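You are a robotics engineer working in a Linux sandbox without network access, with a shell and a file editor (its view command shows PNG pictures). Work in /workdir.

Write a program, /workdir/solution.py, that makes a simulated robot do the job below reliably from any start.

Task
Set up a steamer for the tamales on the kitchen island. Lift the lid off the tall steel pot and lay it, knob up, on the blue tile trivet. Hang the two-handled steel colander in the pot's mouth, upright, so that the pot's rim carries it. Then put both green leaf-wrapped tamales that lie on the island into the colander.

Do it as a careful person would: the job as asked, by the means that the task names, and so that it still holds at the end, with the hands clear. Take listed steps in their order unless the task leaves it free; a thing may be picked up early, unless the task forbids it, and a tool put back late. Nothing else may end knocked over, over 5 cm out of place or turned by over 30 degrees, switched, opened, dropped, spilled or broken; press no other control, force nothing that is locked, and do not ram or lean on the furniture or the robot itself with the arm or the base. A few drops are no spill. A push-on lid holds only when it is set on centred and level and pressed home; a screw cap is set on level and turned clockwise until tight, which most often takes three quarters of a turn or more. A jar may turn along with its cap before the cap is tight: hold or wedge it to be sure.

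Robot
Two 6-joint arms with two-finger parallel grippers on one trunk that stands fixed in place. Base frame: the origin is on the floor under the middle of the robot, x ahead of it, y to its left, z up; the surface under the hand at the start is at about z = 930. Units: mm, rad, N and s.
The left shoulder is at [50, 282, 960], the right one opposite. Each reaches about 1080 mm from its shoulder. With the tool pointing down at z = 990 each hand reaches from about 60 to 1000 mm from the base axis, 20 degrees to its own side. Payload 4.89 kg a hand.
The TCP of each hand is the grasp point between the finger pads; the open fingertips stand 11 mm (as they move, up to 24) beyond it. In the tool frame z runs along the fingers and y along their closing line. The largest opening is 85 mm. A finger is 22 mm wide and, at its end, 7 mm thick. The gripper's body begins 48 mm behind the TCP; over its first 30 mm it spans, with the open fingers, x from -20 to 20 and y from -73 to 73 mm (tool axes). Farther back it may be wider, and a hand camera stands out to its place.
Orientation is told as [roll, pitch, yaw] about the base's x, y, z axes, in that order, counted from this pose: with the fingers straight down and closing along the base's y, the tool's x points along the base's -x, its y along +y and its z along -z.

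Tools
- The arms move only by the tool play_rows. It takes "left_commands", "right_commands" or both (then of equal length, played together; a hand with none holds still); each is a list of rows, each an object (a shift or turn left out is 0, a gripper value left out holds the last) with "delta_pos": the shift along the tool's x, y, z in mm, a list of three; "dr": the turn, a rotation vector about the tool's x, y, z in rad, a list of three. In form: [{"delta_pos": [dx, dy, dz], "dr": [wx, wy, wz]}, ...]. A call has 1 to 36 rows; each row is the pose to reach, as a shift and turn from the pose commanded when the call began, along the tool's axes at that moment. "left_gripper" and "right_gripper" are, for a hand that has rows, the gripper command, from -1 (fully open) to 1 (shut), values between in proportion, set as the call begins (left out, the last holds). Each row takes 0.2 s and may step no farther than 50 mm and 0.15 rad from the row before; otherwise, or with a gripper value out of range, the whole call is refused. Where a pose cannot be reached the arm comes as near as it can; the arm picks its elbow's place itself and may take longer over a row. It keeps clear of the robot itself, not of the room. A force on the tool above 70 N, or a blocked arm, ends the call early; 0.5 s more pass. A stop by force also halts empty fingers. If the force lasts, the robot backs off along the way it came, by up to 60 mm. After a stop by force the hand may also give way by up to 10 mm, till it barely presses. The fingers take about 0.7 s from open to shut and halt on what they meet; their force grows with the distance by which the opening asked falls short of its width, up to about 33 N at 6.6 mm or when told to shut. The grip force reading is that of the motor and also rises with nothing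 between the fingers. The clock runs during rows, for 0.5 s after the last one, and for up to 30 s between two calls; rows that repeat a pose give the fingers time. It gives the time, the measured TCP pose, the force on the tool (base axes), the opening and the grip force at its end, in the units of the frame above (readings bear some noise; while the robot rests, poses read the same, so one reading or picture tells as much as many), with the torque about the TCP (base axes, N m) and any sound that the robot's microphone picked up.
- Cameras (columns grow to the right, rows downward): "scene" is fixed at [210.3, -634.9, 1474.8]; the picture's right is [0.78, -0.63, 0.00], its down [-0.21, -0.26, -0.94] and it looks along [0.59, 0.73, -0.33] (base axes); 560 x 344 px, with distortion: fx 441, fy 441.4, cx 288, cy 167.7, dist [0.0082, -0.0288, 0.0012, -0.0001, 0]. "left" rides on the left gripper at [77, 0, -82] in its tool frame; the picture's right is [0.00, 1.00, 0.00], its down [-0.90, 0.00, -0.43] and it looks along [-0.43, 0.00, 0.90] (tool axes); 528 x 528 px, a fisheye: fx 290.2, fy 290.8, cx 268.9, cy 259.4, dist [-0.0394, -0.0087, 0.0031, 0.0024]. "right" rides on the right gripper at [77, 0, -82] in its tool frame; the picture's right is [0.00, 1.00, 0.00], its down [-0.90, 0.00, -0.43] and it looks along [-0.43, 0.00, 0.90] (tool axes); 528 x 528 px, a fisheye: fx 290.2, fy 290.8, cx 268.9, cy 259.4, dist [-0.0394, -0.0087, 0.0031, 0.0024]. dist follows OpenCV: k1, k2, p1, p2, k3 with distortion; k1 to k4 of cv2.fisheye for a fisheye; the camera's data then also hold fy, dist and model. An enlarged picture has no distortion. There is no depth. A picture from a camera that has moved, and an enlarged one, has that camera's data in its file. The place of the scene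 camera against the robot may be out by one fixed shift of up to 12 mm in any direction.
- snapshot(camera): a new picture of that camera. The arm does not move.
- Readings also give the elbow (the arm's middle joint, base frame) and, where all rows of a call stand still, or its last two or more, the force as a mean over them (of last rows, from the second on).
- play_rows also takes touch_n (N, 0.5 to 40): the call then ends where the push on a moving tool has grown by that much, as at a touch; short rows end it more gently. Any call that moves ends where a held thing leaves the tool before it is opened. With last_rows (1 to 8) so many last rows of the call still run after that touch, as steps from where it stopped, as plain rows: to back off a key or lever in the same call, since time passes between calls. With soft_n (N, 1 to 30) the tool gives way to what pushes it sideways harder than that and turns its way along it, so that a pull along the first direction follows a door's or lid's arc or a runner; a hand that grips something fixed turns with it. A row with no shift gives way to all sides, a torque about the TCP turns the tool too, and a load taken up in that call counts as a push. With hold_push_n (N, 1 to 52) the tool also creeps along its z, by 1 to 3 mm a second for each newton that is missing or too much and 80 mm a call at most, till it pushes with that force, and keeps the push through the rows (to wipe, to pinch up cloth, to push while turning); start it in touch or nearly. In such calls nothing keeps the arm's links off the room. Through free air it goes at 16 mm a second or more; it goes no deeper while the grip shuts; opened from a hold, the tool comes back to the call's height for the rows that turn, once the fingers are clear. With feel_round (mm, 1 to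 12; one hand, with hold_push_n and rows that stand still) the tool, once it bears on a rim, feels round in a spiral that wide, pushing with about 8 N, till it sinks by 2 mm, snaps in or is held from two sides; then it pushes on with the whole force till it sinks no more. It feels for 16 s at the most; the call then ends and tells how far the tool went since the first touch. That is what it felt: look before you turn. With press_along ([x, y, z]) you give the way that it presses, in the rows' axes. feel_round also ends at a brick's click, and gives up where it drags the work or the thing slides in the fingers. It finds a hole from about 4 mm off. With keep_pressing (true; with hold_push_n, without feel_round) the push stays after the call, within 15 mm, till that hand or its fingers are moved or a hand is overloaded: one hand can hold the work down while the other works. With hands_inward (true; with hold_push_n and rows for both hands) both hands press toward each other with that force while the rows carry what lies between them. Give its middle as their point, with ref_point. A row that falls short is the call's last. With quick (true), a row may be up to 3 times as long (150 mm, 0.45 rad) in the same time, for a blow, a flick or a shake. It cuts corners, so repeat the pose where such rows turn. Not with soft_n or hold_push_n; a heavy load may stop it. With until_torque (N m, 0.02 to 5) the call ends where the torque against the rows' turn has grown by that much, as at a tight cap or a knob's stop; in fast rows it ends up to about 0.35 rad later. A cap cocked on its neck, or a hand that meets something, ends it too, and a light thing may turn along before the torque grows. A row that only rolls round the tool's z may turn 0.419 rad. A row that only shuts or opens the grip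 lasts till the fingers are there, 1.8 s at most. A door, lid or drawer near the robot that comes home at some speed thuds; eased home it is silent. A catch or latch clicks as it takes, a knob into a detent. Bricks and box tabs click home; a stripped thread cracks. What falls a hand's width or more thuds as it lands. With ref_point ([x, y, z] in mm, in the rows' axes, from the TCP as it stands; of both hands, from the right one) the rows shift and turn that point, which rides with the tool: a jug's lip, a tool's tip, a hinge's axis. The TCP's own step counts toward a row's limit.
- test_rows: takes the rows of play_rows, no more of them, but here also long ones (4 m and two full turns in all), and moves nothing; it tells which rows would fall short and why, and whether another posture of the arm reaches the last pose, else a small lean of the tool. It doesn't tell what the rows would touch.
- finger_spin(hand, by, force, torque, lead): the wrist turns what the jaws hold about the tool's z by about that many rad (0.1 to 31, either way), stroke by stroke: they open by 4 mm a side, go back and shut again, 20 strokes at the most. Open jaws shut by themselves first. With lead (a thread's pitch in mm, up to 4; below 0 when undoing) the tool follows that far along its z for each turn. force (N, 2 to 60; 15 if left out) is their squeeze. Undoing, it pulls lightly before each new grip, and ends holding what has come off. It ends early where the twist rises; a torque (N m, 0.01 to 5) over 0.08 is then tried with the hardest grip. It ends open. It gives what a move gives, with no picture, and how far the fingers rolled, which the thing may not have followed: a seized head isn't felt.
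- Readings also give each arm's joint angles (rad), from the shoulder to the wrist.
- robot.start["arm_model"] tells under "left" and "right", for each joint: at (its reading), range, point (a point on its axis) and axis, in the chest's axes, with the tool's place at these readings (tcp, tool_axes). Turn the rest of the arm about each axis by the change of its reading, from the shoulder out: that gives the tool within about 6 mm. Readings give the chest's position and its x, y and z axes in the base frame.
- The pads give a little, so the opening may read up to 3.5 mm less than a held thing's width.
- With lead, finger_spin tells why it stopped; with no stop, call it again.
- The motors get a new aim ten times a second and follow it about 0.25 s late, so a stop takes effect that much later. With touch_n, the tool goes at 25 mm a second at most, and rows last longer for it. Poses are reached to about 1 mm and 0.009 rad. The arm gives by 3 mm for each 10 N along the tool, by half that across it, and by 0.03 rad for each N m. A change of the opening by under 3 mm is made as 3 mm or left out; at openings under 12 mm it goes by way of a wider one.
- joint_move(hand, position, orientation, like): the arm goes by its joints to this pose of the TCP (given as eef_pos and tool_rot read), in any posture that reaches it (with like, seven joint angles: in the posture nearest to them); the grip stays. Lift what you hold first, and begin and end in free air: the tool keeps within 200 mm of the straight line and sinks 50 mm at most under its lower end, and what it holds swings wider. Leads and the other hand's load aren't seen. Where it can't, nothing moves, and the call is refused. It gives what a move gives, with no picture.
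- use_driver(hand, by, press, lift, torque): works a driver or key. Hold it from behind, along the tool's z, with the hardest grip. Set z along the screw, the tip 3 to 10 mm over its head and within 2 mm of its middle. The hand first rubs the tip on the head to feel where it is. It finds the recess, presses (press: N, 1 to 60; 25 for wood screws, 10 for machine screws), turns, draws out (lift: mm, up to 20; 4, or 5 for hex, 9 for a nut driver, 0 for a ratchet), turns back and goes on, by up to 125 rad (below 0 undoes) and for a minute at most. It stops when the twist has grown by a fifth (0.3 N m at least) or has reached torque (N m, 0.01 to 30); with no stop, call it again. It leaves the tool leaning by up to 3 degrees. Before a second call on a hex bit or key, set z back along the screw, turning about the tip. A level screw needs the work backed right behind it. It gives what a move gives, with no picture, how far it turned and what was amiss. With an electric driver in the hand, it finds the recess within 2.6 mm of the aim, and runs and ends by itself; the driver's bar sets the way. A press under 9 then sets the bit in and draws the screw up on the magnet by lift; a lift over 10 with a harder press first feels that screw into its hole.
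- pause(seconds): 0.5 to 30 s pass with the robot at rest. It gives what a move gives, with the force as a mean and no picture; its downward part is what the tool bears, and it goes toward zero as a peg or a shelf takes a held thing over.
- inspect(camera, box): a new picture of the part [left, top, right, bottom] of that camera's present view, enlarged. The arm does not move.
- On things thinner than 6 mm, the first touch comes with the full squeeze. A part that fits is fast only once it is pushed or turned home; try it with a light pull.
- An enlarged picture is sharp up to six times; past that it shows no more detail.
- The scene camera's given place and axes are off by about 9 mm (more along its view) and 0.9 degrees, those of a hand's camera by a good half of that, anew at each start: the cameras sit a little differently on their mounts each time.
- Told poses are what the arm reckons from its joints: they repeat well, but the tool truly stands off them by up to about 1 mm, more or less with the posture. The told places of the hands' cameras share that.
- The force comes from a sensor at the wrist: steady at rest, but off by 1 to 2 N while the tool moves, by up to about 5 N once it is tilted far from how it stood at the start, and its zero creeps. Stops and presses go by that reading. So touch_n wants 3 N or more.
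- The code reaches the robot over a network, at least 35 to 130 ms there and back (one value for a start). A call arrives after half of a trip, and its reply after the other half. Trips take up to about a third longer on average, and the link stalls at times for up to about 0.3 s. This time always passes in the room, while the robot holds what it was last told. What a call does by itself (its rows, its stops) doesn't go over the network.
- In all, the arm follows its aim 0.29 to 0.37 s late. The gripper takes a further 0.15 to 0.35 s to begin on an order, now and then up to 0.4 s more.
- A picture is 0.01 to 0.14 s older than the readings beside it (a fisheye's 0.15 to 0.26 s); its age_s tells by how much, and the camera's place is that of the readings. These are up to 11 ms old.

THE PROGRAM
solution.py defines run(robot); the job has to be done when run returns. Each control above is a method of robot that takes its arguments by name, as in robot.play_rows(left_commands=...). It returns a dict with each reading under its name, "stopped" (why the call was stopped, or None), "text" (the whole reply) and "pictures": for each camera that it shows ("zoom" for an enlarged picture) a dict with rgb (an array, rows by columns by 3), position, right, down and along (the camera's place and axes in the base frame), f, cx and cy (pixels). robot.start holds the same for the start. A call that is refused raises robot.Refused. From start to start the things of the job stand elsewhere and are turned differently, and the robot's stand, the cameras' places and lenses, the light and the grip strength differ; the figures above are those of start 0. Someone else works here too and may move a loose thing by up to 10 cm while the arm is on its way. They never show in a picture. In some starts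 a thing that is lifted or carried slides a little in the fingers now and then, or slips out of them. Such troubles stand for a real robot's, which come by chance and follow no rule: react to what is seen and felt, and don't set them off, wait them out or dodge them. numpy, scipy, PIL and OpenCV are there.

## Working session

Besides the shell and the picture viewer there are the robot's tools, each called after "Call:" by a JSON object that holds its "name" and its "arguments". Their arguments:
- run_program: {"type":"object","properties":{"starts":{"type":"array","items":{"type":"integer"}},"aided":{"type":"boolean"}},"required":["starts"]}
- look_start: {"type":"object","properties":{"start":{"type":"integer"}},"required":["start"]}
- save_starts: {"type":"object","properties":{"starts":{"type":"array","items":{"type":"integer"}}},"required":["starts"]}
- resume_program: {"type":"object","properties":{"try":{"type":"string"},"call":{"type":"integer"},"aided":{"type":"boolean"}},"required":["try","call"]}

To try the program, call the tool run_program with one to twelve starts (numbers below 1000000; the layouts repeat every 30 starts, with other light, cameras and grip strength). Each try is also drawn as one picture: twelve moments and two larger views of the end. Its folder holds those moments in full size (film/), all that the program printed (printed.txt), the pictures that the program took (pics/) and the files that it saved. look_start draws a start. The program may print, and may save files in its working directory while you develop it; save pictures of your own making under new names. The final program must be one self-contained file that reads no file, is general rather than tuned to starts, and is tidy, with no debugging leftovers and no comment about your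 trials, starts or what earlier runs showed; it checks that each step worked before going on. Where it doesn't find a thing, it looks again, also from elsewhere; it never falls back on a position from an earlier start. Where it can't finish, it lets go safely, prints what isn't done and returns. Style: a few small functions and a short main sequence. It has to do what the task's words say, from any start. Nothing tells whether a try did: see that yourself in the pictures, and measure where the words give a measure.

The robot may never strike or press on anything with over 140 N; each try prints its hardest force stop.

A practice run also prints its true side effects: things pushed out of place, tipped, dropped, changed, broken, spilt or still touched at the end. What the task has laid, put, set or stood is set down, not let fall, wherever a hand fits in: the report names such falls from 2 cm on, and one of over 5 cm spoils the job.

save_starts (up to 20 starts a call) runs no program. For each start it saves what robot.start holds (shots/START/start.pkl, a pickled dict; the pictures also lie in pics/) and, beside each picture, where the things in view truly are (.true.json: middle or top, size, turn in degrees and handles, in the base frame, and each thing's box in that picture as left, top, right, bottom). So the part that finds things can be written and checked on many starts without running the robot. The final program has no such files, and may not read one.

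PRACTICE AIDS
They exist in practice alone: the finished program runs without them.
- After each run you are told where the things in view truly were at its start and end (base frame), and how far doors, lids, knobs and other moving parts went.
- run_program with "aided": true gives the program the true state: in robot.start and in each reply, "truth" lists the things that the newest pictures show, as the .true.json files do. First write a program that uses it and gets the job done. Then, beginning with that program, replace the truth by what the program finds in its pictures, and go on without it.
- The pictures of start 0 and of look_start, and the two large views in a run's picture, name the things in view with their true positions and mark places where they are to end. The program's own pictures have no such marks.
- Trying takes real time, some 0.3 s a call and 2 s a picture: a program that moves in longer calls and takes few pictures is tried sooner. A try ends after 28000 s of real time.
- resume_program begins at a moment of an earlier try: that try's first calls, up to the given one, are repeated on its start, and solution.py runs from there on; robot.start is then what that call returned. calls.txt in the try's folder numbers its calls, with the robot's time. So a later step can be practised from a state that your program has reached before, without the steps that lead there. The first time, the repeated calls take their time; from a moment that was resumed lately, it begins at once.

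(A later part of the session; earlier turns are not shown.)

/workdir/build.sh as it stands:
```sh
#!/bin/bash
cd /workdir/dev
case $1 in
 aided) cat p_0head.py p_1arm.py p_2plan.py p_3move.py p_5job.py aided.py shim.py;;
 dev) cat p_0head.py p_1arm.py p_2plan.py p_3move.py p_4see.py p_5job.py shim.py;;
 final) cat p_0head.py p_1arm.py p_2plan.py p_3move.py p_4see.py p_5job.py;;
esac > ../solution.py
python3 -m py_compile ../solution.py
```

Call:
{"name": "run_program", "arguments": {"starts": [19], "aided": true}}

```text
start 19: the program ran to its end; ended at 213 s after 108 calls; force stops 0; side effects: none; picture: runs/007_start19/film.png
truly, at the start (base frame, mm): stock pot lid middle [958.0, 82.0, 1123.0], turned -83.0 degrees; tile trivet middle [914.0, 368.0, 934.0], turned -169.0 degrees; colander middle [550.0, 35.0, 992.0], turned -99.0 degrees; stock pot middle [958.0, 82.0, 1016.0], turned -83.0 degrees; leaf-wrapped tamal middle [777.0, -178.0, 944.0], turned 176.0 degrees; leaf-wrapped tamal middle [960.0, -362.0, 944.0], turned -143.0 degrees
truly, at the end (base frame, mm): stock pot lid middle [914.0, 367.0, 965.0], turned -100.0 degrees; tile trivet middle [914.0, 368.0, 934.0], turned -169.0 degrees; colander middle [958.0, 82.0, 1087.0], turned -120.0 degrees; stock pot middle [959.0, 82.0, 1016.0], turned -82.0 degrees; leaf-wrapped tamal middle [971.0, 82.0, 1076.0], turned 180.0 degrees; leaf-wrapped tamal middle [950.0, 83.0, 1100.0], turned -30.0 degrees; block of cheese middle [580.0, 377.0, 950.0]
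 tilt 0 near 79
    [92] ped tamal [600   0 944]->[ 971   82 1076] tilt 14 near 403
    [92] ped tamal [ 971   82 1076]->[600   0 944] tilt 0 near 79
    [93] ped tamal [600   0 944]->[ 971   82 1076] tilt 14 near 400
    [93] ped tamal [ 971   82 1076]->[600   0 944] tilt 0 near 34
    [94] ped tamal [600   0 944]->[ 971   82 1076] tilt 14 near 402
    [94] ped tamal [ 971   82 1076]->[600   0 944] tilt 0 near 10
    [95] ped tamal [600   0 944]->[ 971   82 1076] tilt 14 near 402
    [95] ped tamal [ 971   82 1076]->[600   0 944] tilt 0 near 10
    [96] ped tamal [600   0 944]->[ 971   82 1076] tilt 14 near 402
    [96] ped tamal [ 971   82 1076]->[600   0 944] tilt 0 near 10
    [97] ped tamal [600   0 944]->[ 971   82 1076] tilt 14 near 403
    [97] ped tamal [ 971   82 1076]->[590   0 974] tilt 0 near 10
    [98] ped tamal [590   0 974]->[ 971   82 1076] tilt 14 near 129
    [98] ped tamal [ 971   82 1076]->[ 931   96 1187] tilt 0 near 11
    [99] ped tamal [ 931   96 1187]->[ 971   82 1076] tilt 14 near 129
    [99] ped tamal [ 971   82 1076]->[ 931   97 1187] tilt 0 near 11
    [100] ped tamal [ 931   97 1187]->[ 971   82 1076] tilt 14 near 129
    [100] ped tamal [ 971   82 1076]->[ 931   97 1187] tilt 0 near 11
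    [101] ped tamal [ 931   97 1187]->[ 971   82 1076] tilt 14 near 127
    [101] ped tamal [ 971   82 1076]->[ 931   97 1185] tilt 0 near 10
    [102] ped tamal [ 931   97 1185]->[ 971   82 1076] tilt 14 near 42
    [102] ped tamal [ 971   82 1076]->[ 955   83 1104] tilt 12 near 10
    [102] stop stopped in row 19 (left hand): the force on the tool changed by as much as was asked; the 
    [103] ped tamal [ 955   83 1104]->[ 971   82 1076] tilt 14 near 43
    [103] ped tamal [ 971   82 1076]->[ 950   83 1100] tilt 14 near 14
    [104] ped tamal [ 950   83 1100]->[ 971   82 1076] tilt 14 near 43
    [104] ped tamal [ 971   82 1076]->[ 950   83 1100] tilt 14 near 14
    [105] ped tamal [ 950   83 1100]->[ 971   82 1076] tilt 14 near 105
    [105] ped tamal [ 971   82 1076]->[ 950   83 1100] tilt 14 near 75
    [106] ped tamal [ 950   83 1100]->[ 971   82 1076] tilt 14 near 644
    [106] ped tamal [ 971   82 1076]->[ 950   83 1100] tilt 14 near 617
    [107] ped tamal [ 950   83 1100]->[ 971   82 1076] tilt 14 near 644
    [107] ped tamal [ 971   82 1076]->[ 950   83 1100] tilt 14 near 617
    [108] ped tamal [ 950   83 1100]->[ 971   82 1076] tilt 14 near 644
    [108] ped tamal [ 971   82 1076]->[ 950   83 1100] tilt 14 near 617
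done
cpu 12
```

```bash
cd /workdir; cat > dev/shim.py <<'E'


# ---- development shim
import pickle as _pk, time as _tm, builtins as _bi
_f=open('trace.txt','w')
def print(*a): _bi.print(*a,file=_f,flush=True); (not str(a[0]).startswith(('PLAN','  '))) and _bi.print(*a)
class _Spy:
    def __init__(s,robot):
        s.r=robot; s.start=robot.start; s.Refused=robot.Refused; s.last_truth=robot.start.get('truth',[]); s.tag='start'; s.log=[]; s.calls=[]; s.n=0; s.note(robot.start,'start',{})
    def note(s,r,name,kw):
        T=r.get('truth')
        if T is not None: s.last_truth=T
        if 'clock' in r: s.now={k:v for k,v in r.items() if k not in('pictures','truth','text','arm_model')}
        s.calls.append(dict(n=s.n,name=name,hand='left' if 'left_commands' in kw else 'right' if 'right_commands' in kw else None,kw={k:v for k,v in kw.items() if 'commands' not in k},truth=T,now=s.now,stopped=r.get('stopped'),fresh='clock' in r))
        if r.get('stopped'): print(f'    [{s.n}] stop',r['stopped'][:90])
        for cam,p in r['pictures'].items():
            q={k:v for k,v in p.items() if k!='rgb'}; q['png']=cv2.imencode('.png',p['rgb'])[1]
            s.log.append(dict(n=s.n,tag=s.tag,cam=cam,pic=q,truth=T,now=s.now))
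    def __getattr__(s,name):
        def call(**kw):
            s.n+=1
            r=getattr(s.r,name)(**kw); s.note(r,name,kw); return r
        return call
_run=run
def run(robot):
    global SPY
    SPY=spy=_Spy(robot); t0=_tm.process_time()
    try: _run(spy)
    finally:
        _pk.dump(spy.log,open('log.pkl','wb')); _pk.dump(spy.calls,open('calls.pkl','wb')); print('  cpu',round(_tm.process_time()-t0))
E
cat > dev/events.py <<'E'
import pickle,sys,numpy as np
from scipy.spatial.transform import Rotation as Ro
from scipy.optimize import linear_sum_assignment as lsa
for d in sys.argv[1:]:
    print('==',d)
    C=pickle.load(open(d+'/calls.pkl','rb')); last={}
    for c in C:
        extra={k:v for k,v in c['now'].items() if not k.startswith(('left','right','chest','clock','stopped'))}
        if c['fresh'] and (extra or (c['stopped'] and 'as much as was asked' not in c['stopped'])): print(' ',c['n'],c['now']['clock'],(c['stopped'] or '')[:70],extra)
        if not c['truth']: continue
        for name in set(t['name'] for t in c['truth']):
            T=[t for t in c['truth'] if t['name']==name]; old=last.setdefault(name,[])
            P=[np.array(t['centre']) for t in T]
            pairs=list(zip(*lsa([[np.linalg.norm(p-o['c'])**.5 for o in old] for p in P]))) if old else []
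            for i,t in enumerate(T):
                rel={h:(P[i]-c['now'][h+'_eef_pos'])@(Ro.from_euler('xyz',c['now'][h+'_tool_rot']).as_matrix()@np.diag([-1,1,-1])) for h in ('left','right')}
                h=min(rel,key=lambda h:np.linalg.norm(rel[h])); held=c['now'][h+'_finger_force']>1.5 and np.linalg.norm(rel[h])<140
                new=dict(c=P[i],rel=rel[h],held=held,tilt=t.get('tilt',0))
                j=dict(pairs).get(i)
                if j is None: old.append(new); continue
                o=old[j]; dc=np.linalg.norm(o['c']-P[i])
                if not c['fresh'] and dc<4: continue
                if held and o['held']:
                    dr=np.linalg.norm(o['rel']-rel[h])
                    if dr>5 and dc>4 and abs(dr-dc)>1: print(f"  {c['n']} {c['now']['clock']} in hand {name[-8:]} {np.round(rel[h]-o['rel'])} tilt {o['tilt']}->{new['tilt']} z {P[i][2]}")
                elif dc>6: print(f"  {c['n']} {c['now']['clock']} MOVED {name[-8:]} {o['c'].astype(int)}->{P[i].astype(int)} tilt {new['tilt']} near {np.linalg.norm(rel[h]):.0f} washeld {o['held']}")
                old[j]=new
E
./build.sh aided; python3 -c "
from PIL import Image
i=Image.open('runs/007_start19/film.png'); print(i.size)"
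```

```text
(1280, 1000)
```

Call:
{"name": "run_program", "arguments": {"starts": [0,1,2,3,4,5,6,7,8,9], "aided": true}}

```text
start 0: the program ran to its end; ended at 250 s after 129 calls; force stops 0; side effects: none; picture: runs/008_start0/film.png
truly, at the start (base frame, mm): stock pot lid middle [935.0, 117.0, 1123.0], turned 151.0 degrees; tile trivet middle [959.0, 465.0, 934.0], turned -104.0 degrees; colander middle [567.0, 242.0, 992.0], turned -93.0 degrees; stock pot middle [935.0, 117.0, 1016.0], turned 151.0 degrees; leaf-wrapped tamal middle [688.0, -66.0, 944.0], turned -102.0 degrees; leaf-wrapped tamal middle [963.0, -205.0, 944.0], turned 55.0 degrees
truly, at the end (base frame, mm): stock pot lid middle [958.0, 464.0, 965.0], turned -168.0 degrees; tile trivet middle [959.0, 465.0, 934.0], turned -104.0 degrees; colander middle [936.0, 116.0, 1087.0], turned 170.0 degrees; stock pot middle [935.0, 117.0, 1016.0], turned 151.0 degrees; leaf-wrapped tamal middle [939.0, 114.0, 1079.0], turned -32.0 degrees; leaf-wrapped tamal middle [933.0, 117.0, 1107.0], turned 150.0 degrees; block of cheese middle [530.0, 516.0, 950.0]
the tamal does not go down
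done

start 1: the program ran to its end; ended at 253 s after 118 calls; force stops 0; side effects: none; picture: runs/008_start1/film.png
truly, at the start (base frame, mm): stock pot lid middle [909.0, 67.0, 1123.0], turned -100.0 degrees; tile trivet middle [803.0, 373.0, 934.0], turned 147.0 degrees; colander middle [551.0, 80.0, 992.0], turned 84.0 degrees; stock pot middle [909.0, 67.0, 1016.0], turned -100.0 degrees; leaf-wrapped tamal middle [768.0, -266.0, 944.0], turned 102.0 degrees; leaf-wrapped tamal middle [1014.0, -179.0, 944.0], turned -174.0 degrees
truly, at the end (base frame, mm): stock pot lid middle [804.0, 373.0, 965.0], turned -120.0 degrees; tile trivet middle [803.0, 373.0, 934.0], turned 147.0 degrees; colander middle [909.0, 66.0, 1087.0], turned 80.0 degrees; stock pot middle [909.0, 66.0, 1016.0], turned -99.0 degrees; leaf-wrapped tamal middle [919.0, 59.0, 1077.0], turned 150.0 degrees; leaf-wrapped tamal middle [907.0, 66.0, 1102.0], turned 149.0 degrees; block of cheese middle [580.0, 383.0, 950.0]
done

start 2: the program ran to its end; ended at 166 s after 80 calls; force stops 0; side effects: none; picture: runs/008_start2/film.png
truly, at the start (base frame, mm): stock pot lid middle [878.0, -12.0, 1123.0], turned 108.0 degrees; tile trivet middle [806.0, 311.0, 934.0], turned 115.0 degrees; colander middle [516.0, 24.0, 992.0], turned 13.0 degrees; stock pot middle [878.0, -12.0, 1016.0], turned 108.0 degrees; leaf-wrapped tamal middle [546.0, -298.0, 944.0], turned 100.0 degrees; leaf-wrapped tamal middle [788.0, -363.0, 944.0], turned -5.0 degrees; block of cheese middle [530.0, 294.0, 950.0]
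truly, at the end (base frame, mm): stock pot lid middle [805.0, 310.0, 965.0], turned 90.0 degrees; tile trivet middle [806.0, 311.0, 934.0], turned 115.0 degrees; colander middle [879.0, -12.0, 1087.0], turned 50.0 degrees; stock pot middle [878.0, -12.0, 1016.0], turned 108.0 degrees; leaf-wrapped tamal middle [889.0, -18.0, 1077.0], turned 151.0 degrees; leaf-wrapped tamal middle [872.0, -12.0, 1101.0], turned 39.0 degrees; block of cheese middle [530.0, 294.0, 950.0]
done

start 3: the program ran to its end; ended at 180 s after 83 calls; force stops 0; side effects: none; picture: runs/008_start3/film.png
truly, at the start (base frame, mm): stock pot lid middle [889.0, 80.0, 1123.0], turned 86.0 degrees; tile trivet middle [889.0, 361.0, 934.0], turned -23.0 degrees; colander middle [487.0, 78.0, 992.0], turned -70.0 degrees; stock pot middle [889.0, 80.0, 1016.0], turned 86.0 degrees; leaf-wrapped tamal middle [473.0, -198.0, 944.0], turned -166.0 degrees; leaf-wrapped tamal middle [808.0, -157.0, 944.0], turned -87.0 degrees
truly, at the end (base frame, mm): stock pot lid middle [889.0, 359.0, 965.0], turned 127.0 degrees; tile trivet middle [889.0, 361.0, 934.0], turned -24.0 degrees; colander middle [889.0, 79.0, 1087.0], turned -110.0 degrees; stock pot middle [889.0, 80.0, 1016.0], turned 86.0 degrees; leaf-wrapped tamal middle [885.0, 82.0, 1079.0], turned -30.0 degrees; leaf-wrapped tamal middle [893.0, 84.0, 1107.0], turned -135.0 degrees; block of cheese middle [530.0, 397.0, 950.0]
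done

start 4: the program ran to its end; ended at 207 s after 100 calls; force stops 0; side effects: none; picture: runs/008_start4/film.png
truly, at the start (base frame, mm): stock pot lid middle [916.0, 86.0, 1123.0], turned 172.0 degrees; tile trivet middle [937.0, 350.0, 934.0], turned -111.0 degrees; colander middle [573.0, 45.0, 992.0], turned 176.0 degrees; stock pot middle [916.0, 86.0, 1016.0], turned 172.0 degrees; leaf-wrapped tamal middle [493.0, -282.0, 944.0], turned 56.0 degrees; leaf-wrapped tamal middle [936.0, -262.0, 944.0], turned 1.0 degrees; block of cheese middle [530.0, 273.0, 950.0]
truly, at the end (base frame, mm): stock pot lid middle [937.0, 348.0, 965.0], turned -149.0 degrees; tile trivet middle [937.0, 350.0, 934.0], turned -111.0 degrees; colander middle [917.0, 86.0, 1087.0], turned -120.0 degrees; stock pot middle [916.0, 86.0, 1016.0], turned 172.0 degrees; leaf-wrapped tamal middle [926.0, 78.0, 1077.0], turned 136.0 degrees; leaf-wrapped tamal middle [909.0, 91.0, 1100.0], turned -31.0 degrees; block of cheese middle [530.0, 273.0, 950.0]
done

start 5: the program ran to its end; ended at 272 s after 116 calls; force stops 0; side effects: none; picture: runs/008_start5/film.png
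truly, at the start (base frame, mm): stock pot lid middle [778.0, 0.0, 1123.0], turned -1.0 degrees; tile trivet middle [837.0, 351.0, 934.0], turned -122.0 degrees; colander middle [480.0, 20.0, 992.0], turned 90.0 degrees; stock pot middle [778.0, 0.0, 1016.0], turned -1.0 degrees; leaf-wrapped tamal middle [485.0, -302.0, 944.0], turned -72.0 degrees; leaf-wrapped tamal middle [710.0, -251.0, 944.0], turned -17.0 degrees
truly, at the end (base frame, mm): stock pot lid middle [837.0, 351.0, 965.0], turned 40.0 degrees; tile trivet middle [837.0, 351.0, 934.0], turned -122.0 degrees; colander middle [778.0, 1.0, 1087.0], turned 110.0 degrees; stock pot middle [778.0, 0.0, 1016.0], turned -1.0 degrees; leaf-wrapped tamal middle [778.0, 0.0, 1080.0], turned -30.0 degrees; leaf-wrapped tamal middle [779.0, 0.0, 1108.0], turned 0.0 degrees; block of cheese middle [450.0, 320.0, 950.0]
the right arm did not get there: stopped in row 5 (right hand): the held thing left the tool; the commanded pose is now the measured one
the right arm did not get there: stopped in row 9 (right hand): the held thing left the tool; the commanded pose is now the measured one
done

start 6: the program ran to its end; ended at 164 s after 80 calls; force stops 0; side effects: none; picture: runs/008_start6/film.png
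truly, at the start (base frame, mm): stock pot lid middle [963.0, -39.0, 1123.0], turned 91.0 degrees; tile trivet middle [992.0, 328.0, 934.0], turned 91.0 degrees; colander middle [710.0, 92.0, 992.0], turned -92.0 degrees; stock pot middle [963.0, -39.0, 1016.0], turned 91.0 degrees; leaf-wrapped tamal middle [786.0, -207.0, 944.0], turned 91.0 degrees; leaf-wrapped tamal middle [1006.0, -262.0, 944.0], turned -135.0 degrees
truly, at the end (base frame, mm): stock pot lid middle [993.0, 328.0, 965.0], turned 90.0 degrees; tile trivet middle [992.0, 328.0, 934.0], turned 91.0 degrees; colander middle [963.0, -40.0, 1087.0], turned -70.0 degrees; stock pot middle [963.0, -39.0, 1016.0], turned 91.0 degrees; leaf-wrapped tamal middle [974.0, -34.0, 1076.0], turned 30.0 degrees; leaf-wrapped tamal middle [969.0, -37.0, 1104.0], turned -150.0 degrees
done

start 7: the program crashed; ended at 321 s after 143 calls; force stops 0; side effects: none; picture: runs/008_start7/film.png
truly, at the start (base frame, mm): stock pot lid middle [799.0, 100.0, 1123.0], turned 90.0 degrees; tile trivet middle [918.0, 402.0, 934.0], turned -162.0 degrees; colander middle [501.0, 153.0, 992.0], turned 95.0 degrees; stock pot middle [799.0, 100.0, 1016.0], turned 90.0 degrees; leaf-wrapped tamal middle [437.0, -180.0, 944.0], turned 68.0 degrees; leaf-wrapped tamal middle [995.0, 18.0, 944.0], turned 45.0 degrees
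truly, at the end (base frame, mm): stock pot lid middle [919.0, 401.0, 965.0], turned 130.0 degrees; tile trivet middle [918.0, 402.0, 934.0], turned -162.0 degrees; colander middle [798.0, 100.0, 1087.0], turned 60.0 degrees; stock pot middle [799.0, 100.0, 1016.0], turned 90.0 degrees; leaf-wrapped tamal middle [798.0, 100.0, 1080.0], turned 120.0 degrees; leaf-wrapped tamal middle [955.0, 28.0, 944.0], turned 62.0 degrees; block of cheese middle [499.0, 420.0, 950.0]
the tamal is not where it was
no free way for the right arm
no free way for the right arm
no free way for the right arm
no free way for the right arm
no free way for the right arm
Traceback (most recent call last):
  File "solution.py", line 639, in run
    try: _run(spy)
         ~~~~^^^^^
  File "solution.py", line 570, in run
    bring(job, loose[0], lambda: into_colander(things["colander"], 2 - len(loose)))
    ~~~~~^^^^^^^^^^^^^^^^^^^^^^^^^^^^^^^^^^^^^^^^^^^^^^^^^^^^^^^^^^^^^^^^^^^^^^^^^^
  File "solution.py", line 546, in bring
    raise Stuck(f"no arm can bring the {thing.kind} there")
<run_path>.Stuck: no arm can bring the tamal there

start 8: the program ran to its end; ended at 224 s after 111 calls; force stops 0; side effects: none; picture: runs/008_start8/film.png
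truly, at the start (base frame, mm): stock pot lid middle [885.0, -6.0, 1123.0], turned 10.0 degrees; tile trivet middle [699.0, 318.0, 934.0], turned 4.0 degrees; colander middle [488.0, -37.0, 992.0], turned -88.0 degrees; stock pot middle [885.0, -6.0, 1016.0], turned 10.0 degrees; leaf-wrapped tamal middle [748.0, -312.0, 944.0], turned -96.0 degrees; leaf-wrapped tamal middle [1038.0, -225.0, 944.0], turned 154.0 degrees; block of cheese middle [530.0, 286.0, 950.0]
truly, at the end (base frame, mm): stock pot lid middle [699.0, 319.0, 965.0], turned -1.0 degrees; tile trivet middle [699.0, 318.0, 934.0], turned 4.0 degrees; colander middle [885.0, -5.0, 1087.0], turned -30.0 degrees; stock pot middle [885.0, -6.0, 1016.0], turned 9.0 degrees; leaf-wrapped tamal middle [893.0, 4.0, 1077.0], turned -134.0 degrees; leaf-wrapped tamal middle [878.0, -11.0, 1100.0], turned 30.0 degrees; block of cheese middle [530.0, 286.0, 950.0]
the right arm did not get there: stopped in row 5 (right hand): the force on the tool changed by as much as was asked; the commanded pose now lies on the row's line, as far along as the tool got
done

start 9: the program ran to its end; ended at 244 s after 104 calls; force stops 0; side effects: none; picture: runs/008_start9/film.png
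truly, at the start (base frame, mm): stock pot lid middle [940.0, 73.0, 1123.0], turned 164.0 degrees; tile trivet middle [769.0, 438.0, 934.0], turned -19.0 degrees; colander middle [536.0, 93.0, 992.0], turned 89.0 degrees; stock pot middle [940.0, 73.0, 1016.0], turned 164.0 degrees; leaf-wrapped tamal middle [692.0, -199.0, 944.0], turned -27.0 degrees; leaf-wrapped tamal middle [870.0, -197.0, 944.0], turned -57.0 degrees
truly, at the end (base frame, mm): stock pot lid middle [770.0, 438.0, 965.0], turned -130.0 degrees; tile trivet middle [769.0, 438.0, 934.0], turned -19.0 degrees; colander middle [941.0, 73.0, 1087.0], turned 80.0 degrees; stock pot middle [940.0, 73.0, 1016.0], turned 164.0 degrees; leaf-wrapped tamal middle [945.0, 64.0, 1079.0], turned 3.0 degrees; leaf-wrapped tamal middle [938.0, 77.0, 1105.0], turned -30.0 degrees; block of cheese middle [494.0, 370.0, 950.0]
done
```

```bash
cd /workdir && ls && ls dev runs && cat build.sh && wc -l dev/*.py && cat dev/p_0head.py dev/p_1arm.py
```

```text
__pycache__
build.sh
dev
mont.py
pics
runs
shots
show_truth.py
solution.py
start0
dev:
aided.py
e1.py
e2.py
e3.py
e4.py
events.py
kin.py
lib.py
mot.py
offline.py
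p_0head.py
p_1arm.py
p_2plan.py
p_3move.py
p_5job.py
plantest.py
shim.py

runs:
002_start12
003_start19
004_start19
005_start12
005_start8
006_start12
006_start13
007_start19
008_start0
008_start1
008_start2
008_start3
008_start4
008_start5
008_start6
008_start7
008_start8
008_start9
#!/bin/bash
cd /workdir/dev
case $1 in
 aided) cat p_0head.py p_1arm.py p_2plan.py p_3move.py p_5job.py aided.py shim.py;;
 dev) cat p_0head.py p_1arm.py p_2plan.py p_3move.py p_4see.py p_5job.py shim.py;;
 final) cat p_0head.py p_1arm.py p_2plan.py p_3move.py p_4see.py p_5job.py;;
esac > ../solution.py
python3 -m py_compile ../solution.py
   38 dev/aided.py
   35 dev/e1.py
   50 dev/e2.py
   27 dev/e3.py
   14 dev/e4.py
   27 dev/events.py
   49 dev/kin.py
  108 dev/lib.py
   59 dev/mot.py
   15 dev/offline.py
   81 dev/p_0head.py
  109 dev/p_1arm.py
  146 dev/p_2plan.py
   73 dev/p_3move.py
  164 dev/p_5job.py
   18 dev/plantest.py
   30 dev/shim.py
 1043 total
"""Set up a steamer: lid onto the trivet, colander into the pot, both tamales into the colander.

Lengths are in mm, angles in rad. A pose is a pair (place, axes) in the base frame.
"""
from collections import namedtuple

import cv2
import numpy as np
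from scipy.optimize import least_squares
from scipy.spatial.transform import Rotation

TABLE = 930.0
UP = np.array([0.0, 0.0, 1.0])
DOWN = np.diag([-1.0, 1.0, -1.0])
OPEN = 85.0
SIDE = {"left": 1.0, "right": -1.0}

# A thing is placed by the middle of its knob (lid), of its rim (pot, colander) or of its body.
Thing = namedtuple("Thing", "kind at axes")
STANDS = {"pot": 172.0, "lid": 48.0, "colander": 125.0, "tamal": 14.0, "trivet": 8.0, "block": 20.0}
LID_OVER_POT, COLANDER_OVER_POT = 42.0, 48.0
SECTIONS = {
    "pot": [(0, -170), (104, -170), (104, -27), (138, -27), (104, -27), (104, 0), (109, 0)],
    "lid": [(110, -42), (60, -27), (10, -20), (18, 6), (0, 6)],
    "colander": [(0, -101), (51, -101), (74, -88), (91, -68), (102, -48), (107, -28), (111, 0), (118, 0),
                 (118, -8), (148, -8)],
    "tamal": [(70, -14), (70, 14), (0, 14)],
    "trivet": [(120, 0), (0, 0)],
    "block": [(62, -20), (62, 20), (0, 20)],
}


class Stuck(Exception):
    """A step can't go on as planned."""


# ---------------------------------------------------------------- geometry

def unit(v):
    return v / np.maximum(np.linalg.norm(v, axis=-1, keepdims=True), 1e-9)


def dot(a, b):
    return (a * b).sum(-1)


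def apply(axes, v):
    return (axes @ np.asarray(v, float)[..., None])[..., 0]


def heading(angle):
    return np.stack([np.cos(angle), np.sin(angle), np.zeros_like(angle)], -1)


def euler(order, *angles):
    """Rotations about the moving axes named in `order`, for whole arrays of angles."""
    a = np.stack(np.broadcast_arrays(*angles), -1).astype(float)
    return Rotation.from_euler(order, a.reshape(-1, len(order))).as_matrix().reshape(a.shape[:-1] + (3, 3))


def leaning(toward, lean, spin=0.0, roll=0.0):
    """Tool axes with the fingers leaning toward a heading; with no spin the camera is on the upper side."""
    return euler("ZYZ", toward, -np.asarray(lean), np.pi + np.asarray(spin)) @ euler("X", roll) @ DOWN


def grid(*values):
    return [g.ravel() for g in np.meshgrid(*values, indexing="ij")]


def degrees(start, stop, step):
    return np.radians(np.arange(start, stop + 1e-6, step))


def gap(a, b):
    return float(np.linalg.norm((a - b)[:2]))


def tilt(thing):
    return float(np.arccos(np.clip(thing.axes[2, 2], -1, 1)))


# ---------------------------------------------------------------- the arms' reach and clearance

BASE = np.array([60.0, 420.0, 960.0])
UPPER, FORE, OFFSET, WRIST, HAND = 425.0, 392.0, 134.0, 100.0, 242.0
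LOW = np.array([-2.96, -1.65, 0.03, -1.15, 0.3, -3.054])
HIGH = np.array([2.96, 1.95, 2.6, 4.76, 2.84, 3.054])


def joints_for(hand, p, R):
    """Joint angles (elbow up) for tool poses, and the reach that is to spare. The right arm mirrors the left."""
    mirror = np.array([1.0, SIDE[hand], 1.0])
    x, z = R[..., 0] * mirror, R[..., 2] * mirror
    wrist = p * mirror - HAND * z - BASE
    aside = np.arcsin(np.minimum(OFFSET / np.hypot(wrist[..., 0], wrist[..., 1]), 1))
    plane = np.arctan2(wrist[..., 1], wrist[..., 0]) + aside
    ahead, across = heading(plane), heading(plane + np.pi / 2)
    link = unit(np.cross(z, across))
    out, high = dot(wrist - WRIST * link, ahead), (wrist - WRIST * link)[..., 2]
    span = np.hypot(out, high)
    bend = np.arccos(np.clip((span ** 2 - UPPER ** 2 - FORE ** 2) / (2 * UPPER * FORE), -1, 1))
    swing = np.arctan2(out, high) - np.arctan2(FORE * np.sin(bend), UPPER + FORE * np.cos(bend))
    pitch = swing + bend + np.arctan2(link[..., 2], dot(link, ahead))
    side = np.arccos(np.clip(-dot(z, across), -1, 1))
    spin = np.arctan2(-dot(x, np.cross(link, z)), -dot(x, link))
    return np.stack([-plane, swing, bend, pitch, side, spin], -1), UPPER + FORE - span


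def posture(hand, q):
    """The tool's pose at joint angles, and the corners of the arm from the shoulder to the wrist."""
    mirror = np.array([1.0, SIDE[hand], 1.0])
    plane, swing, bend, pitch, side, spin = np.moveaxis(q, -1, 0)
    across = heading(np.pi / 2 - plane)
    elbow = BASE + UPPER * euler("ZY", -plane, swing)[..., 2]
    end = elbow + FORE * euler("ZY", -plane, swing + bend)[..., 2]
    frame = euler("ZY", -plane, swing + bend - pitch)
    R = frame @ euler("XZ", side - np.pi / 2, spin) @ DOWN
    knuckle, link = end - OFFSET * across, frame[..., 0]
    corners = [BASE - 138 * across, elbow - 138 * across, elbow, end, end + 15 * across,
               knuckle, knuckle - 20 * link, knuckle + WRIST * link]
    p = corners[-1] + HAND * R[..., 2]
    return p * mirror, mirror[:, None] * R * mirror, np.stack(corners, -2) * mirror


def fingertip(opening):
    return 24.0 - 13.0 * (opening / OPEN) ** 2


def finger_balls(opening):
    """Balls (x, y, z, radius in the tool's frame) that cover both fingers."""
    y, z = opening / 2, fingertip(opening)
    root, knee = np.array([0, y + 14, z - 45, 17]), np.array([0, 52 + 0.12 * opening, -72 - 0.2 * opening, 16])
    one = np.array([(6, y + 4, z - 4, 5), (-6, y + 4, z - 4, 5), (0, y + 5, z - 20, 11), root, (root + knee) / 2, knee])
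    return np.vstack([one, one * [1, -1, 1, 1]])


BODY_BALLS = np.array([(0, 0, -70, 24), (0, 22, -80, 22), (0, -22, -80, 22), (84, 0, -102, 25), (55, 0, -117, 10)]
                      + [(0, 0, z, 40) for z in range(-115, -280, -26)]
                      + [(-47, y, z, 11) for y in (-7, 7) for z in (-88, -104, -120)], float)
LINK_BALLS = [(0, t, 56) for t in (0.45, 0.6, 0.75, 0.9)] + [(1, t, 64) for t in (0, 0.5, 1)] \
    + [(2, t, 46) for t in np.arange(0.14, 1, 0.14)] + [(k, t, 46) for k in (4, 6) for t in (0, 0.5, 1)]


def placed(balls, p, R):
    """Balls that ride with a pose, in the frame in which that pose is given."""
    centres = p[..., None, :] + balls[:, :3] @ np.swapaxes(R, -1, -2)
    return np.concatenate([centres, np.broadcast_to(balls[:, 3:], centres.shape[:-1] + (1,))], -1)


def arm_balls(hand, q):
    p, R, corners = posture(hand, q)
    first, part, radius = (np.array(v) for v in zip(*LINK_BALLS))
    centres = corners[..., first, :] * (1 - part[:, None]) + corners[..., first + 1, :] * part[:, None]
    links = np.concatenate([centres, np.broadcast_to(radius[:, None], centres.shape[:-1] + (1,))], -1)
    return np.concatenate([links, placed(BODY_BALLS, p, R)], -2)


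def distance_map(section):
    sheet = np.ones((800, 400), np.uint8)
    cv2.polylines(sheet, [np.array(section, np.int32) + np.array([0, 400], np.int32)], False, 0)
    return cv2.distanceTransform(sheet, cv2.DIST_L2, cv2.DIST_MASK_PRECISE)


DISTANCE = {kind: distance_map(section) for kind, section in SECTIONS.items()}


def clearance(balls, things):
    """The least distance from balls to things, each taken as its section turned about its axis."""
    least = np.full(balls.shape[:-2], 200.0)
    for thing in things:
        v = (balls[..., :3] - thing.at) @ thing.axes
        rows = np.clip(v[..., 2] + 400.5, 0, 799).astype(int)
        cols = np.minimum(np.hypot(v[..., 0], v[..., 1]) + 0.5, 399).astype(int)
        least = np.minimum(least, (DISTANCE[thing.kind][rows, cols] - balls[..., 3]).min(-1))
    return least


def room(hand, p, R, opening, things):
    """The least margin of paths (poses along the last axis) to the reach, the joints' ends and the things."""
    q, spare = joints_for(hand, p, R)
    margin = np.minimum(spare - 3, 300 * (np.minimum(q - LOW, HIGH - q).min(-1) - 0.03)).min(-1)
    margin[np.abs(np.diff(q, axis=-2)).max((-1, -2)) > 1.5] = -100
    ok = margin > 0
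    arm, fingers = arm_balls(hand, q[ok]), placed(finger_balls(opening), p[ok], R[ok])
    free = np.minimum(clearance(np.concatenate([arm, fingers], -2), things) - 2,
                      (arm[..., 2] - arm[..., 3]).min(-1) - TABLE - 5)
    margin[ok] = np.minimum(margin[ok], free.min(-1))
    return margin
```

```bash
cd /workdir && cat dev/p_2plan.py dev/p_3move.py
```

```text
# ---------------------------------------------------------------- grips, resting places and plans

# Grips are tool poses in a thing's frame. Ways are a thing's poses from the way in to where it rests.
Grips = namedtuple("Grips", "at axes cost")
Ways = namedtuple("Ways", "at axes cost")
Plan = namedtuple("Plan", "score hand thing take put goal")
# Openings to go in with, to ask for and to let go with; the widths that a good grip reads; the first lift.
Handling = namedtuple("Handling", "enter squeeze release widths lift")
HANDLING = {"lid": Handling(75.0, 0.0, 62.0, (30, 42), 30.0),
            "colander": Handling(44.0, 0.0, 34.0, (2, 12), 30.0),
            "tamal": Handling(OPEN, 64.0, 80.0, (58, 72), 30.0)}


def hoop(radius, z, size, n=16):
    return np.c_[radius * heading(np.arange(n) * 2 * np.pi / n) + z * UP, np.full(n, size)]


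LOAD = {"lid": hoop(102, -39, 9),
        "colander": np.vstack([hoop(140, -6, 10), hoop(88, -52, 14), hoop(52, -117, 8)]),
        "tamal": np.array([(x, y, 0, 14) for x in (-51, 0, 51) for y in (-21, 21)], float)}


def lid_grips():
    toward, lean = grid(degrees(0, 350, 10), degrees(30, 72, 6))
    axes = leaning(toward, lean)
    return Grips(1.5 * UP - 8 * axes[..., 2], axes, 5 * lean)


def colander_grips():
    """Across the wall, clear of the handles, so deep that the flange lies behind the pads."""
    toward, spin, skew = grid(np.r_[degrees(40, 140, 10), degrees(220, 320, 10)], [-np.pi / 2, np.pi / 2],
                              degrees(0, 20, 10))
    axes = leaning(toward, np.radians(16), spin) @ euler("Y", -skew)
    return Grips(20 * axes[..., 2] - 113 * heading(toward) - UP, axes, 25 * skew)


def tamal_grips():
    """Across the middle, with the fingertips just off the table; a little askew where the arm needs that."""
    lean, skew, roll = grid(degrees(-10, 62, 6), degrees(-8, 8, 4), degrees(-4, 4, 4))
    axes = euler("ZX", skew, roll) @ leaning(0, lean)
    high = fingertip(64) * np.cos(lean) + 11 * np.abs(np.sin(lean)) + 42 * np.abs(np.sin(roll)) - 11
    back = np.minimum(high / np.cos(lean), 10)[:, None] * axes[..., 2] * [1, 1, 0]
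    return Grips(high[:, None] * UP - back, axes, 70 * np.abs(roll) + 50 * np.abs(skew) + 3 * np.abs(lean - 0.3))


GRIPS = {"lid": lid_grips(), "colander": colander_grips(), "tamal": tamal_grips()}
WAY_IN = np.array([1.0, 0.65, 0.3, 0.0])


def ways_to(at, axes, entry, cost, tip=0.0):
    """Straight ways from `at + entry` to `at`; `tip` is a rotation vector that the thing loses on the way."""
    tips = WAY_IN[:, None] * (tip + np.zeros_like(entry))[:, None]
    tipped = Rotation.from_rotvec(tips.reshape(-1, 3)).as_matrix().reshape(tips.shape + (3,))
    return Ways(np.reshape(at, (-1, 1, 3)) + WAY_IN[:, None] * entry[:, None], tipped @ axes[:, None], cost)


def onto(at, yaws):
    return ways_to(at, euler("Z", yaws), np.tile(50 * UP, (len(yaws), 1)), np.zeros(len(yaws)))


def onto_trivet(trivet):
    return onto(trivet.at + STANDS["lid"] * UP, degrees(0, 350, 10))


def into_pot(pot):
    """Straight down; or, where the pot is far, from nearer by and foot first."""
    yaw, back, cant = grid(degrees(0, 350, 10), [0, 25, 50], degrees(0, 4, 4))
    entry = (110 - 0.1 * back)[:, None] * UP - back[:, None] * [1, 0, 0]
    return ways_to(pot.at + COLANDER_OVER_POT * UP, euler("YZ", -cant, yaw), entry, 0.08 * back + 90 * cant,
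                   np.radians(0.3 * back)[:, None] * [0, -1, 0])


def into_colander(colander, inside):
    """Onto the bowl's floor or the tamal that lies there; a little short of that where the arm can't get so deep."""
    yaw, slope, bank, short, back = grid(degrees(-75, 75, 15), degrees(-20, 10, 10), degrees(-15, 15, 15),
                                         np.arange(0, 33, 8), [0, 30])
    depth = 78 - 28 * inside
    axes = euler("ZYX", yaw, slope, bank)
    at = colander.at - depth * axes[..., 2] + short[:, None] * UP
    entry = (depth + 36 - short)[:, None] * UP - back[:, None] * heading(yaw)
    return ways_to(at, axes, entry, 0.8 * short + 15 * np.abs(slope) + 20 * np.abs(bank) + 0.05 * back)


def paths(p, R, shifts):
    """Poses shifted step by step, with the steps along the last axis."""
    p = np.stack([p + shift for shift in shifts], -2)
    return p, np.broadcast_to(R[..., None, :, :], p.shape + (3,)).copy()


def take_paths(thing, grips):
    """The tool's stand-off, grip and first lift."""
    p, R = thing.at + apply(thing.axes, grips.at), thing.axes @ grips.axes
    return paths(p, R, [15 * UP - 55 * R[..., 2], 0, HANDLING[thing.kind].lift * UP - [10, 0, 0]])


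def put_paths(ways, grips):
    """The tool's poses for each grip along each way, and last the pose that it draws back to."""
    p, R = ways.at + apply(ways.axes, grips.at[:, None, None]), ways.axes @ grips.axes[:, None, None]
    out = p[..., -1:, :] - 65 * R[..., -1:, :, 2] - [8, 0, 0]
    return np.concatenate([p, out], -2), np.concatenate([R, R[..., -1:, :, :]], -3)


def plan_move(hand, thing, ways, things, held=None):
    """The best plan for one hand to take a thing, or go on with the grip `held`, and set it down by one of the ways."""
    grips, handling = held or GRIPS[thing.kind], HANDLING[thing.kind]
    take = take_paths(thing, grips)
    margin = np.full(1, 99.0) if held else room(hand, *take, handling.enter, things)
    keep = np.argsort(grips.cost - np.minimum(margin, 12))[:30]
    keep = keep[margin[keep] > 0]
    grips, take = Grips(*(v[keep] for v in grips)), [v[keep] for v in take]
    p, R = put_paths(ways, grips)
    margin = np.minimum(margin[keep, None], room(hand, p, R, handling.release, things))
    margin = np.minimum(margin, clearance(placed(LOAD[thing.kind], ways.at[:, :2], ways.axes[:, :2]), things).min(-1))
    if not (margin > 0).any():
        return Plan(-np.inf, hand, thing, None, None, None)
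    swing = np.abs(joints_for(hand, p[:, :, 0], R[:, :, 0])[0] - joints_for(hand, *take)[0][:, None, -1]).max(-1)
    score = np.minimum(margin, 12) - grips.cost[:, None] - ways.cost - swing - 8 * np.maximum(swing - 2, 0)
    g, k = np.unravel_index(np.argmax(np.where(margin > 0, score, -np.inf)), score.shape)
    return Plan(score[g, k], hand, thing, list(zip(take[0][g], take[1][g])), list(zip(p[g, k], R[g, k])),
                Thing(thing.kind, ways.at[k, -1], ways.axes[k, -1]))


def best_plan(thing, ways, things):
    ends = [thing, thing._replace(axes=thing.axes * [-1, -1, 1])] if thing.kind == "tamal" else [thing]
    return max((plan_move(hand, end, ways, things) for hand in SIDE for end in ends), key=lambda plan: plan.score)


def route(hand, start, goal, riding, things, other_arm):
    """Poses along a path through the joints that arches over the things as far as it has to."""
    a, b = joints_for(hand, *start)[0], joints_for(hand, *goal)[0]
    rise, fall = grid(*[[0, 0.06, 0.13, 0.22, 0.33, 0.46]] * 2)
    arch = np.array([0, -1, 0, -1, 0, 0])
    corners = [a + 0 * rise[:, None], a + rise[:, None] * arch, b + fall[:, None] * arch, b + 0 * fall[:, None]]
    q = np.concatenate([np.linspace(u, v, n, axis=1) for u, v, n in zip(corners, corners[1:], (8, 40, 8))], 1)
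    p, R, _ = posture(hand, q)
    balls = np.concatenate([arm_balls(hand, q), placed(riding, p, R)], -2)
    free = np.minimum(clearance(balls, things), (balls[..., 2] - balls[..., 3]).min(-1) - TABLE)
    for ball in other_arm:
        free = np.minimum(free, (np.linalg.norm(balls[..., :3] - ball[:3], axis=-1) - balls[..., 3] - ball[3]).min(-1))
    cost = (np.maximum(55 - free, 0) ** 2).mean(-1) + 150 * (rise + fall)
    cost[(free.min(-1) < min(4, free[0, 0] - 2, free[0, -1] - 2)) | (q < LOW).any((1, 2))] = np.inf
    if not np.isfinite(cost.min()):
        raise Stuck(f"no free way for the {hand} arm")
    return list(zip(p[cost.argmin()], R[cost.argmin()]))


# ---------------------------------------------------------------- moving the arms

def turn_between(a, b):
    return Rotation.from_matrix(b @ a.T).as_rotvec()


def pace(poses, mm):
    """Evenly spaced poses along a path, at most `mm` apart (and turning in proportion)."""
    turns = [turn_between(a[1], b[1]) for a, b in zip(poses, poses[1:])]
    steps = [max(np.linalg.norm(b[0] - a[0]) / mm, np.linalg.norm(turn) / min(0.13, mm / 250), 1e-6)
             for a, b, turn in zip(poses, poses[1:], turns)]
    marks = np.r_[0, np.cumsum(steps)]
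    paced = []
    for s in np.interp(np.linspace(0, marks[-1], int(marks[-1]) + 2)[1:], marks, np.arange(len(marks))):
        k = min(int(s), len(turns) - 1)
        paced.append((poses[k][0] + (s - k) * (poses[k + 1][0] - poses[k][0]),
                      Rotation.from_rotvec((s - k) * turns[k]).as_matrix() @ poses[k][1]))
    return paced


class Arm:
    """One arm, with its latest readings and what it holds."""

    def __init__(self, robot, hand):
        self.robot, self.hand, self.readings = robot, hand, robot.start
        self.load = None

    def read(self, name):
        return self.readings[f"{self.hand}_{name}"]

    def pose(self):
        return np.array(self.read("eef_pos"), float), Rotation.from_euler("xyz", self.read("tool_rot")).as_matrix() @ DOWN

    def balls(self):
        arm = arm_balls(self.hand, joints_for(self.hand, *self.pose())[0])
        return np.vstack([arm, placed(finger_balls(self.read("width")), *self.pose())])

    def play(self, poses, opening=None, **options):
        """Play the poses as rows; returns why that was stopped, or None."""
        if opening is not None:
            options[f"{self.hand}_gripper"] = 1 - 2 * opening / OPEN
        for first in range(0, len(poses), 36):
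            p, R = self.pose()
            rows = [{"delta_pos": ((at - p) @ R).tolist(), "dr": (turn_between(R, axes) @ R).tolist()}
                    for at, axes in poses[first:first + 36]]
            self.readings = self.robot.play_rows(**{f"{self.hand}_commands": rows}, **options)
            if self.readings["stopped"]:
                return self.readings["stopped"]
        return None

    def follow(self, poses, mm=40.0, opening=None, **options):
        return self.play(pace([self.pose()] + list(poses), mm), opening, **options)

    def go(self, poses, mm=40.0, opening=None, **options):
        """Follow a path that has to be free."""
        stopped = self.follow(poses, mm, opening, **options)
        if stopped or np.linalg.norm(self.pose()[0] - poses[-1][0]) > 10:
            raise Stuck(f"the {self.hand} arm did not get there: {stopped or 'it fell short'}")

    def grip(self, opening):
        """Set the fingers and wait till they stand still."""
        self.play([self.pose()] * 4, opening)
        for _ in range(5):
            before = self.read("width")
            self.play([self.pose()])
            if abs(self.read("width") - before) < 0.5:
                break

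    def holds(self, kind):
        least, most = HANDLING[kind].widths
        return least <= self.read("width") <= most and self.read("finger_force") > 1.5
```

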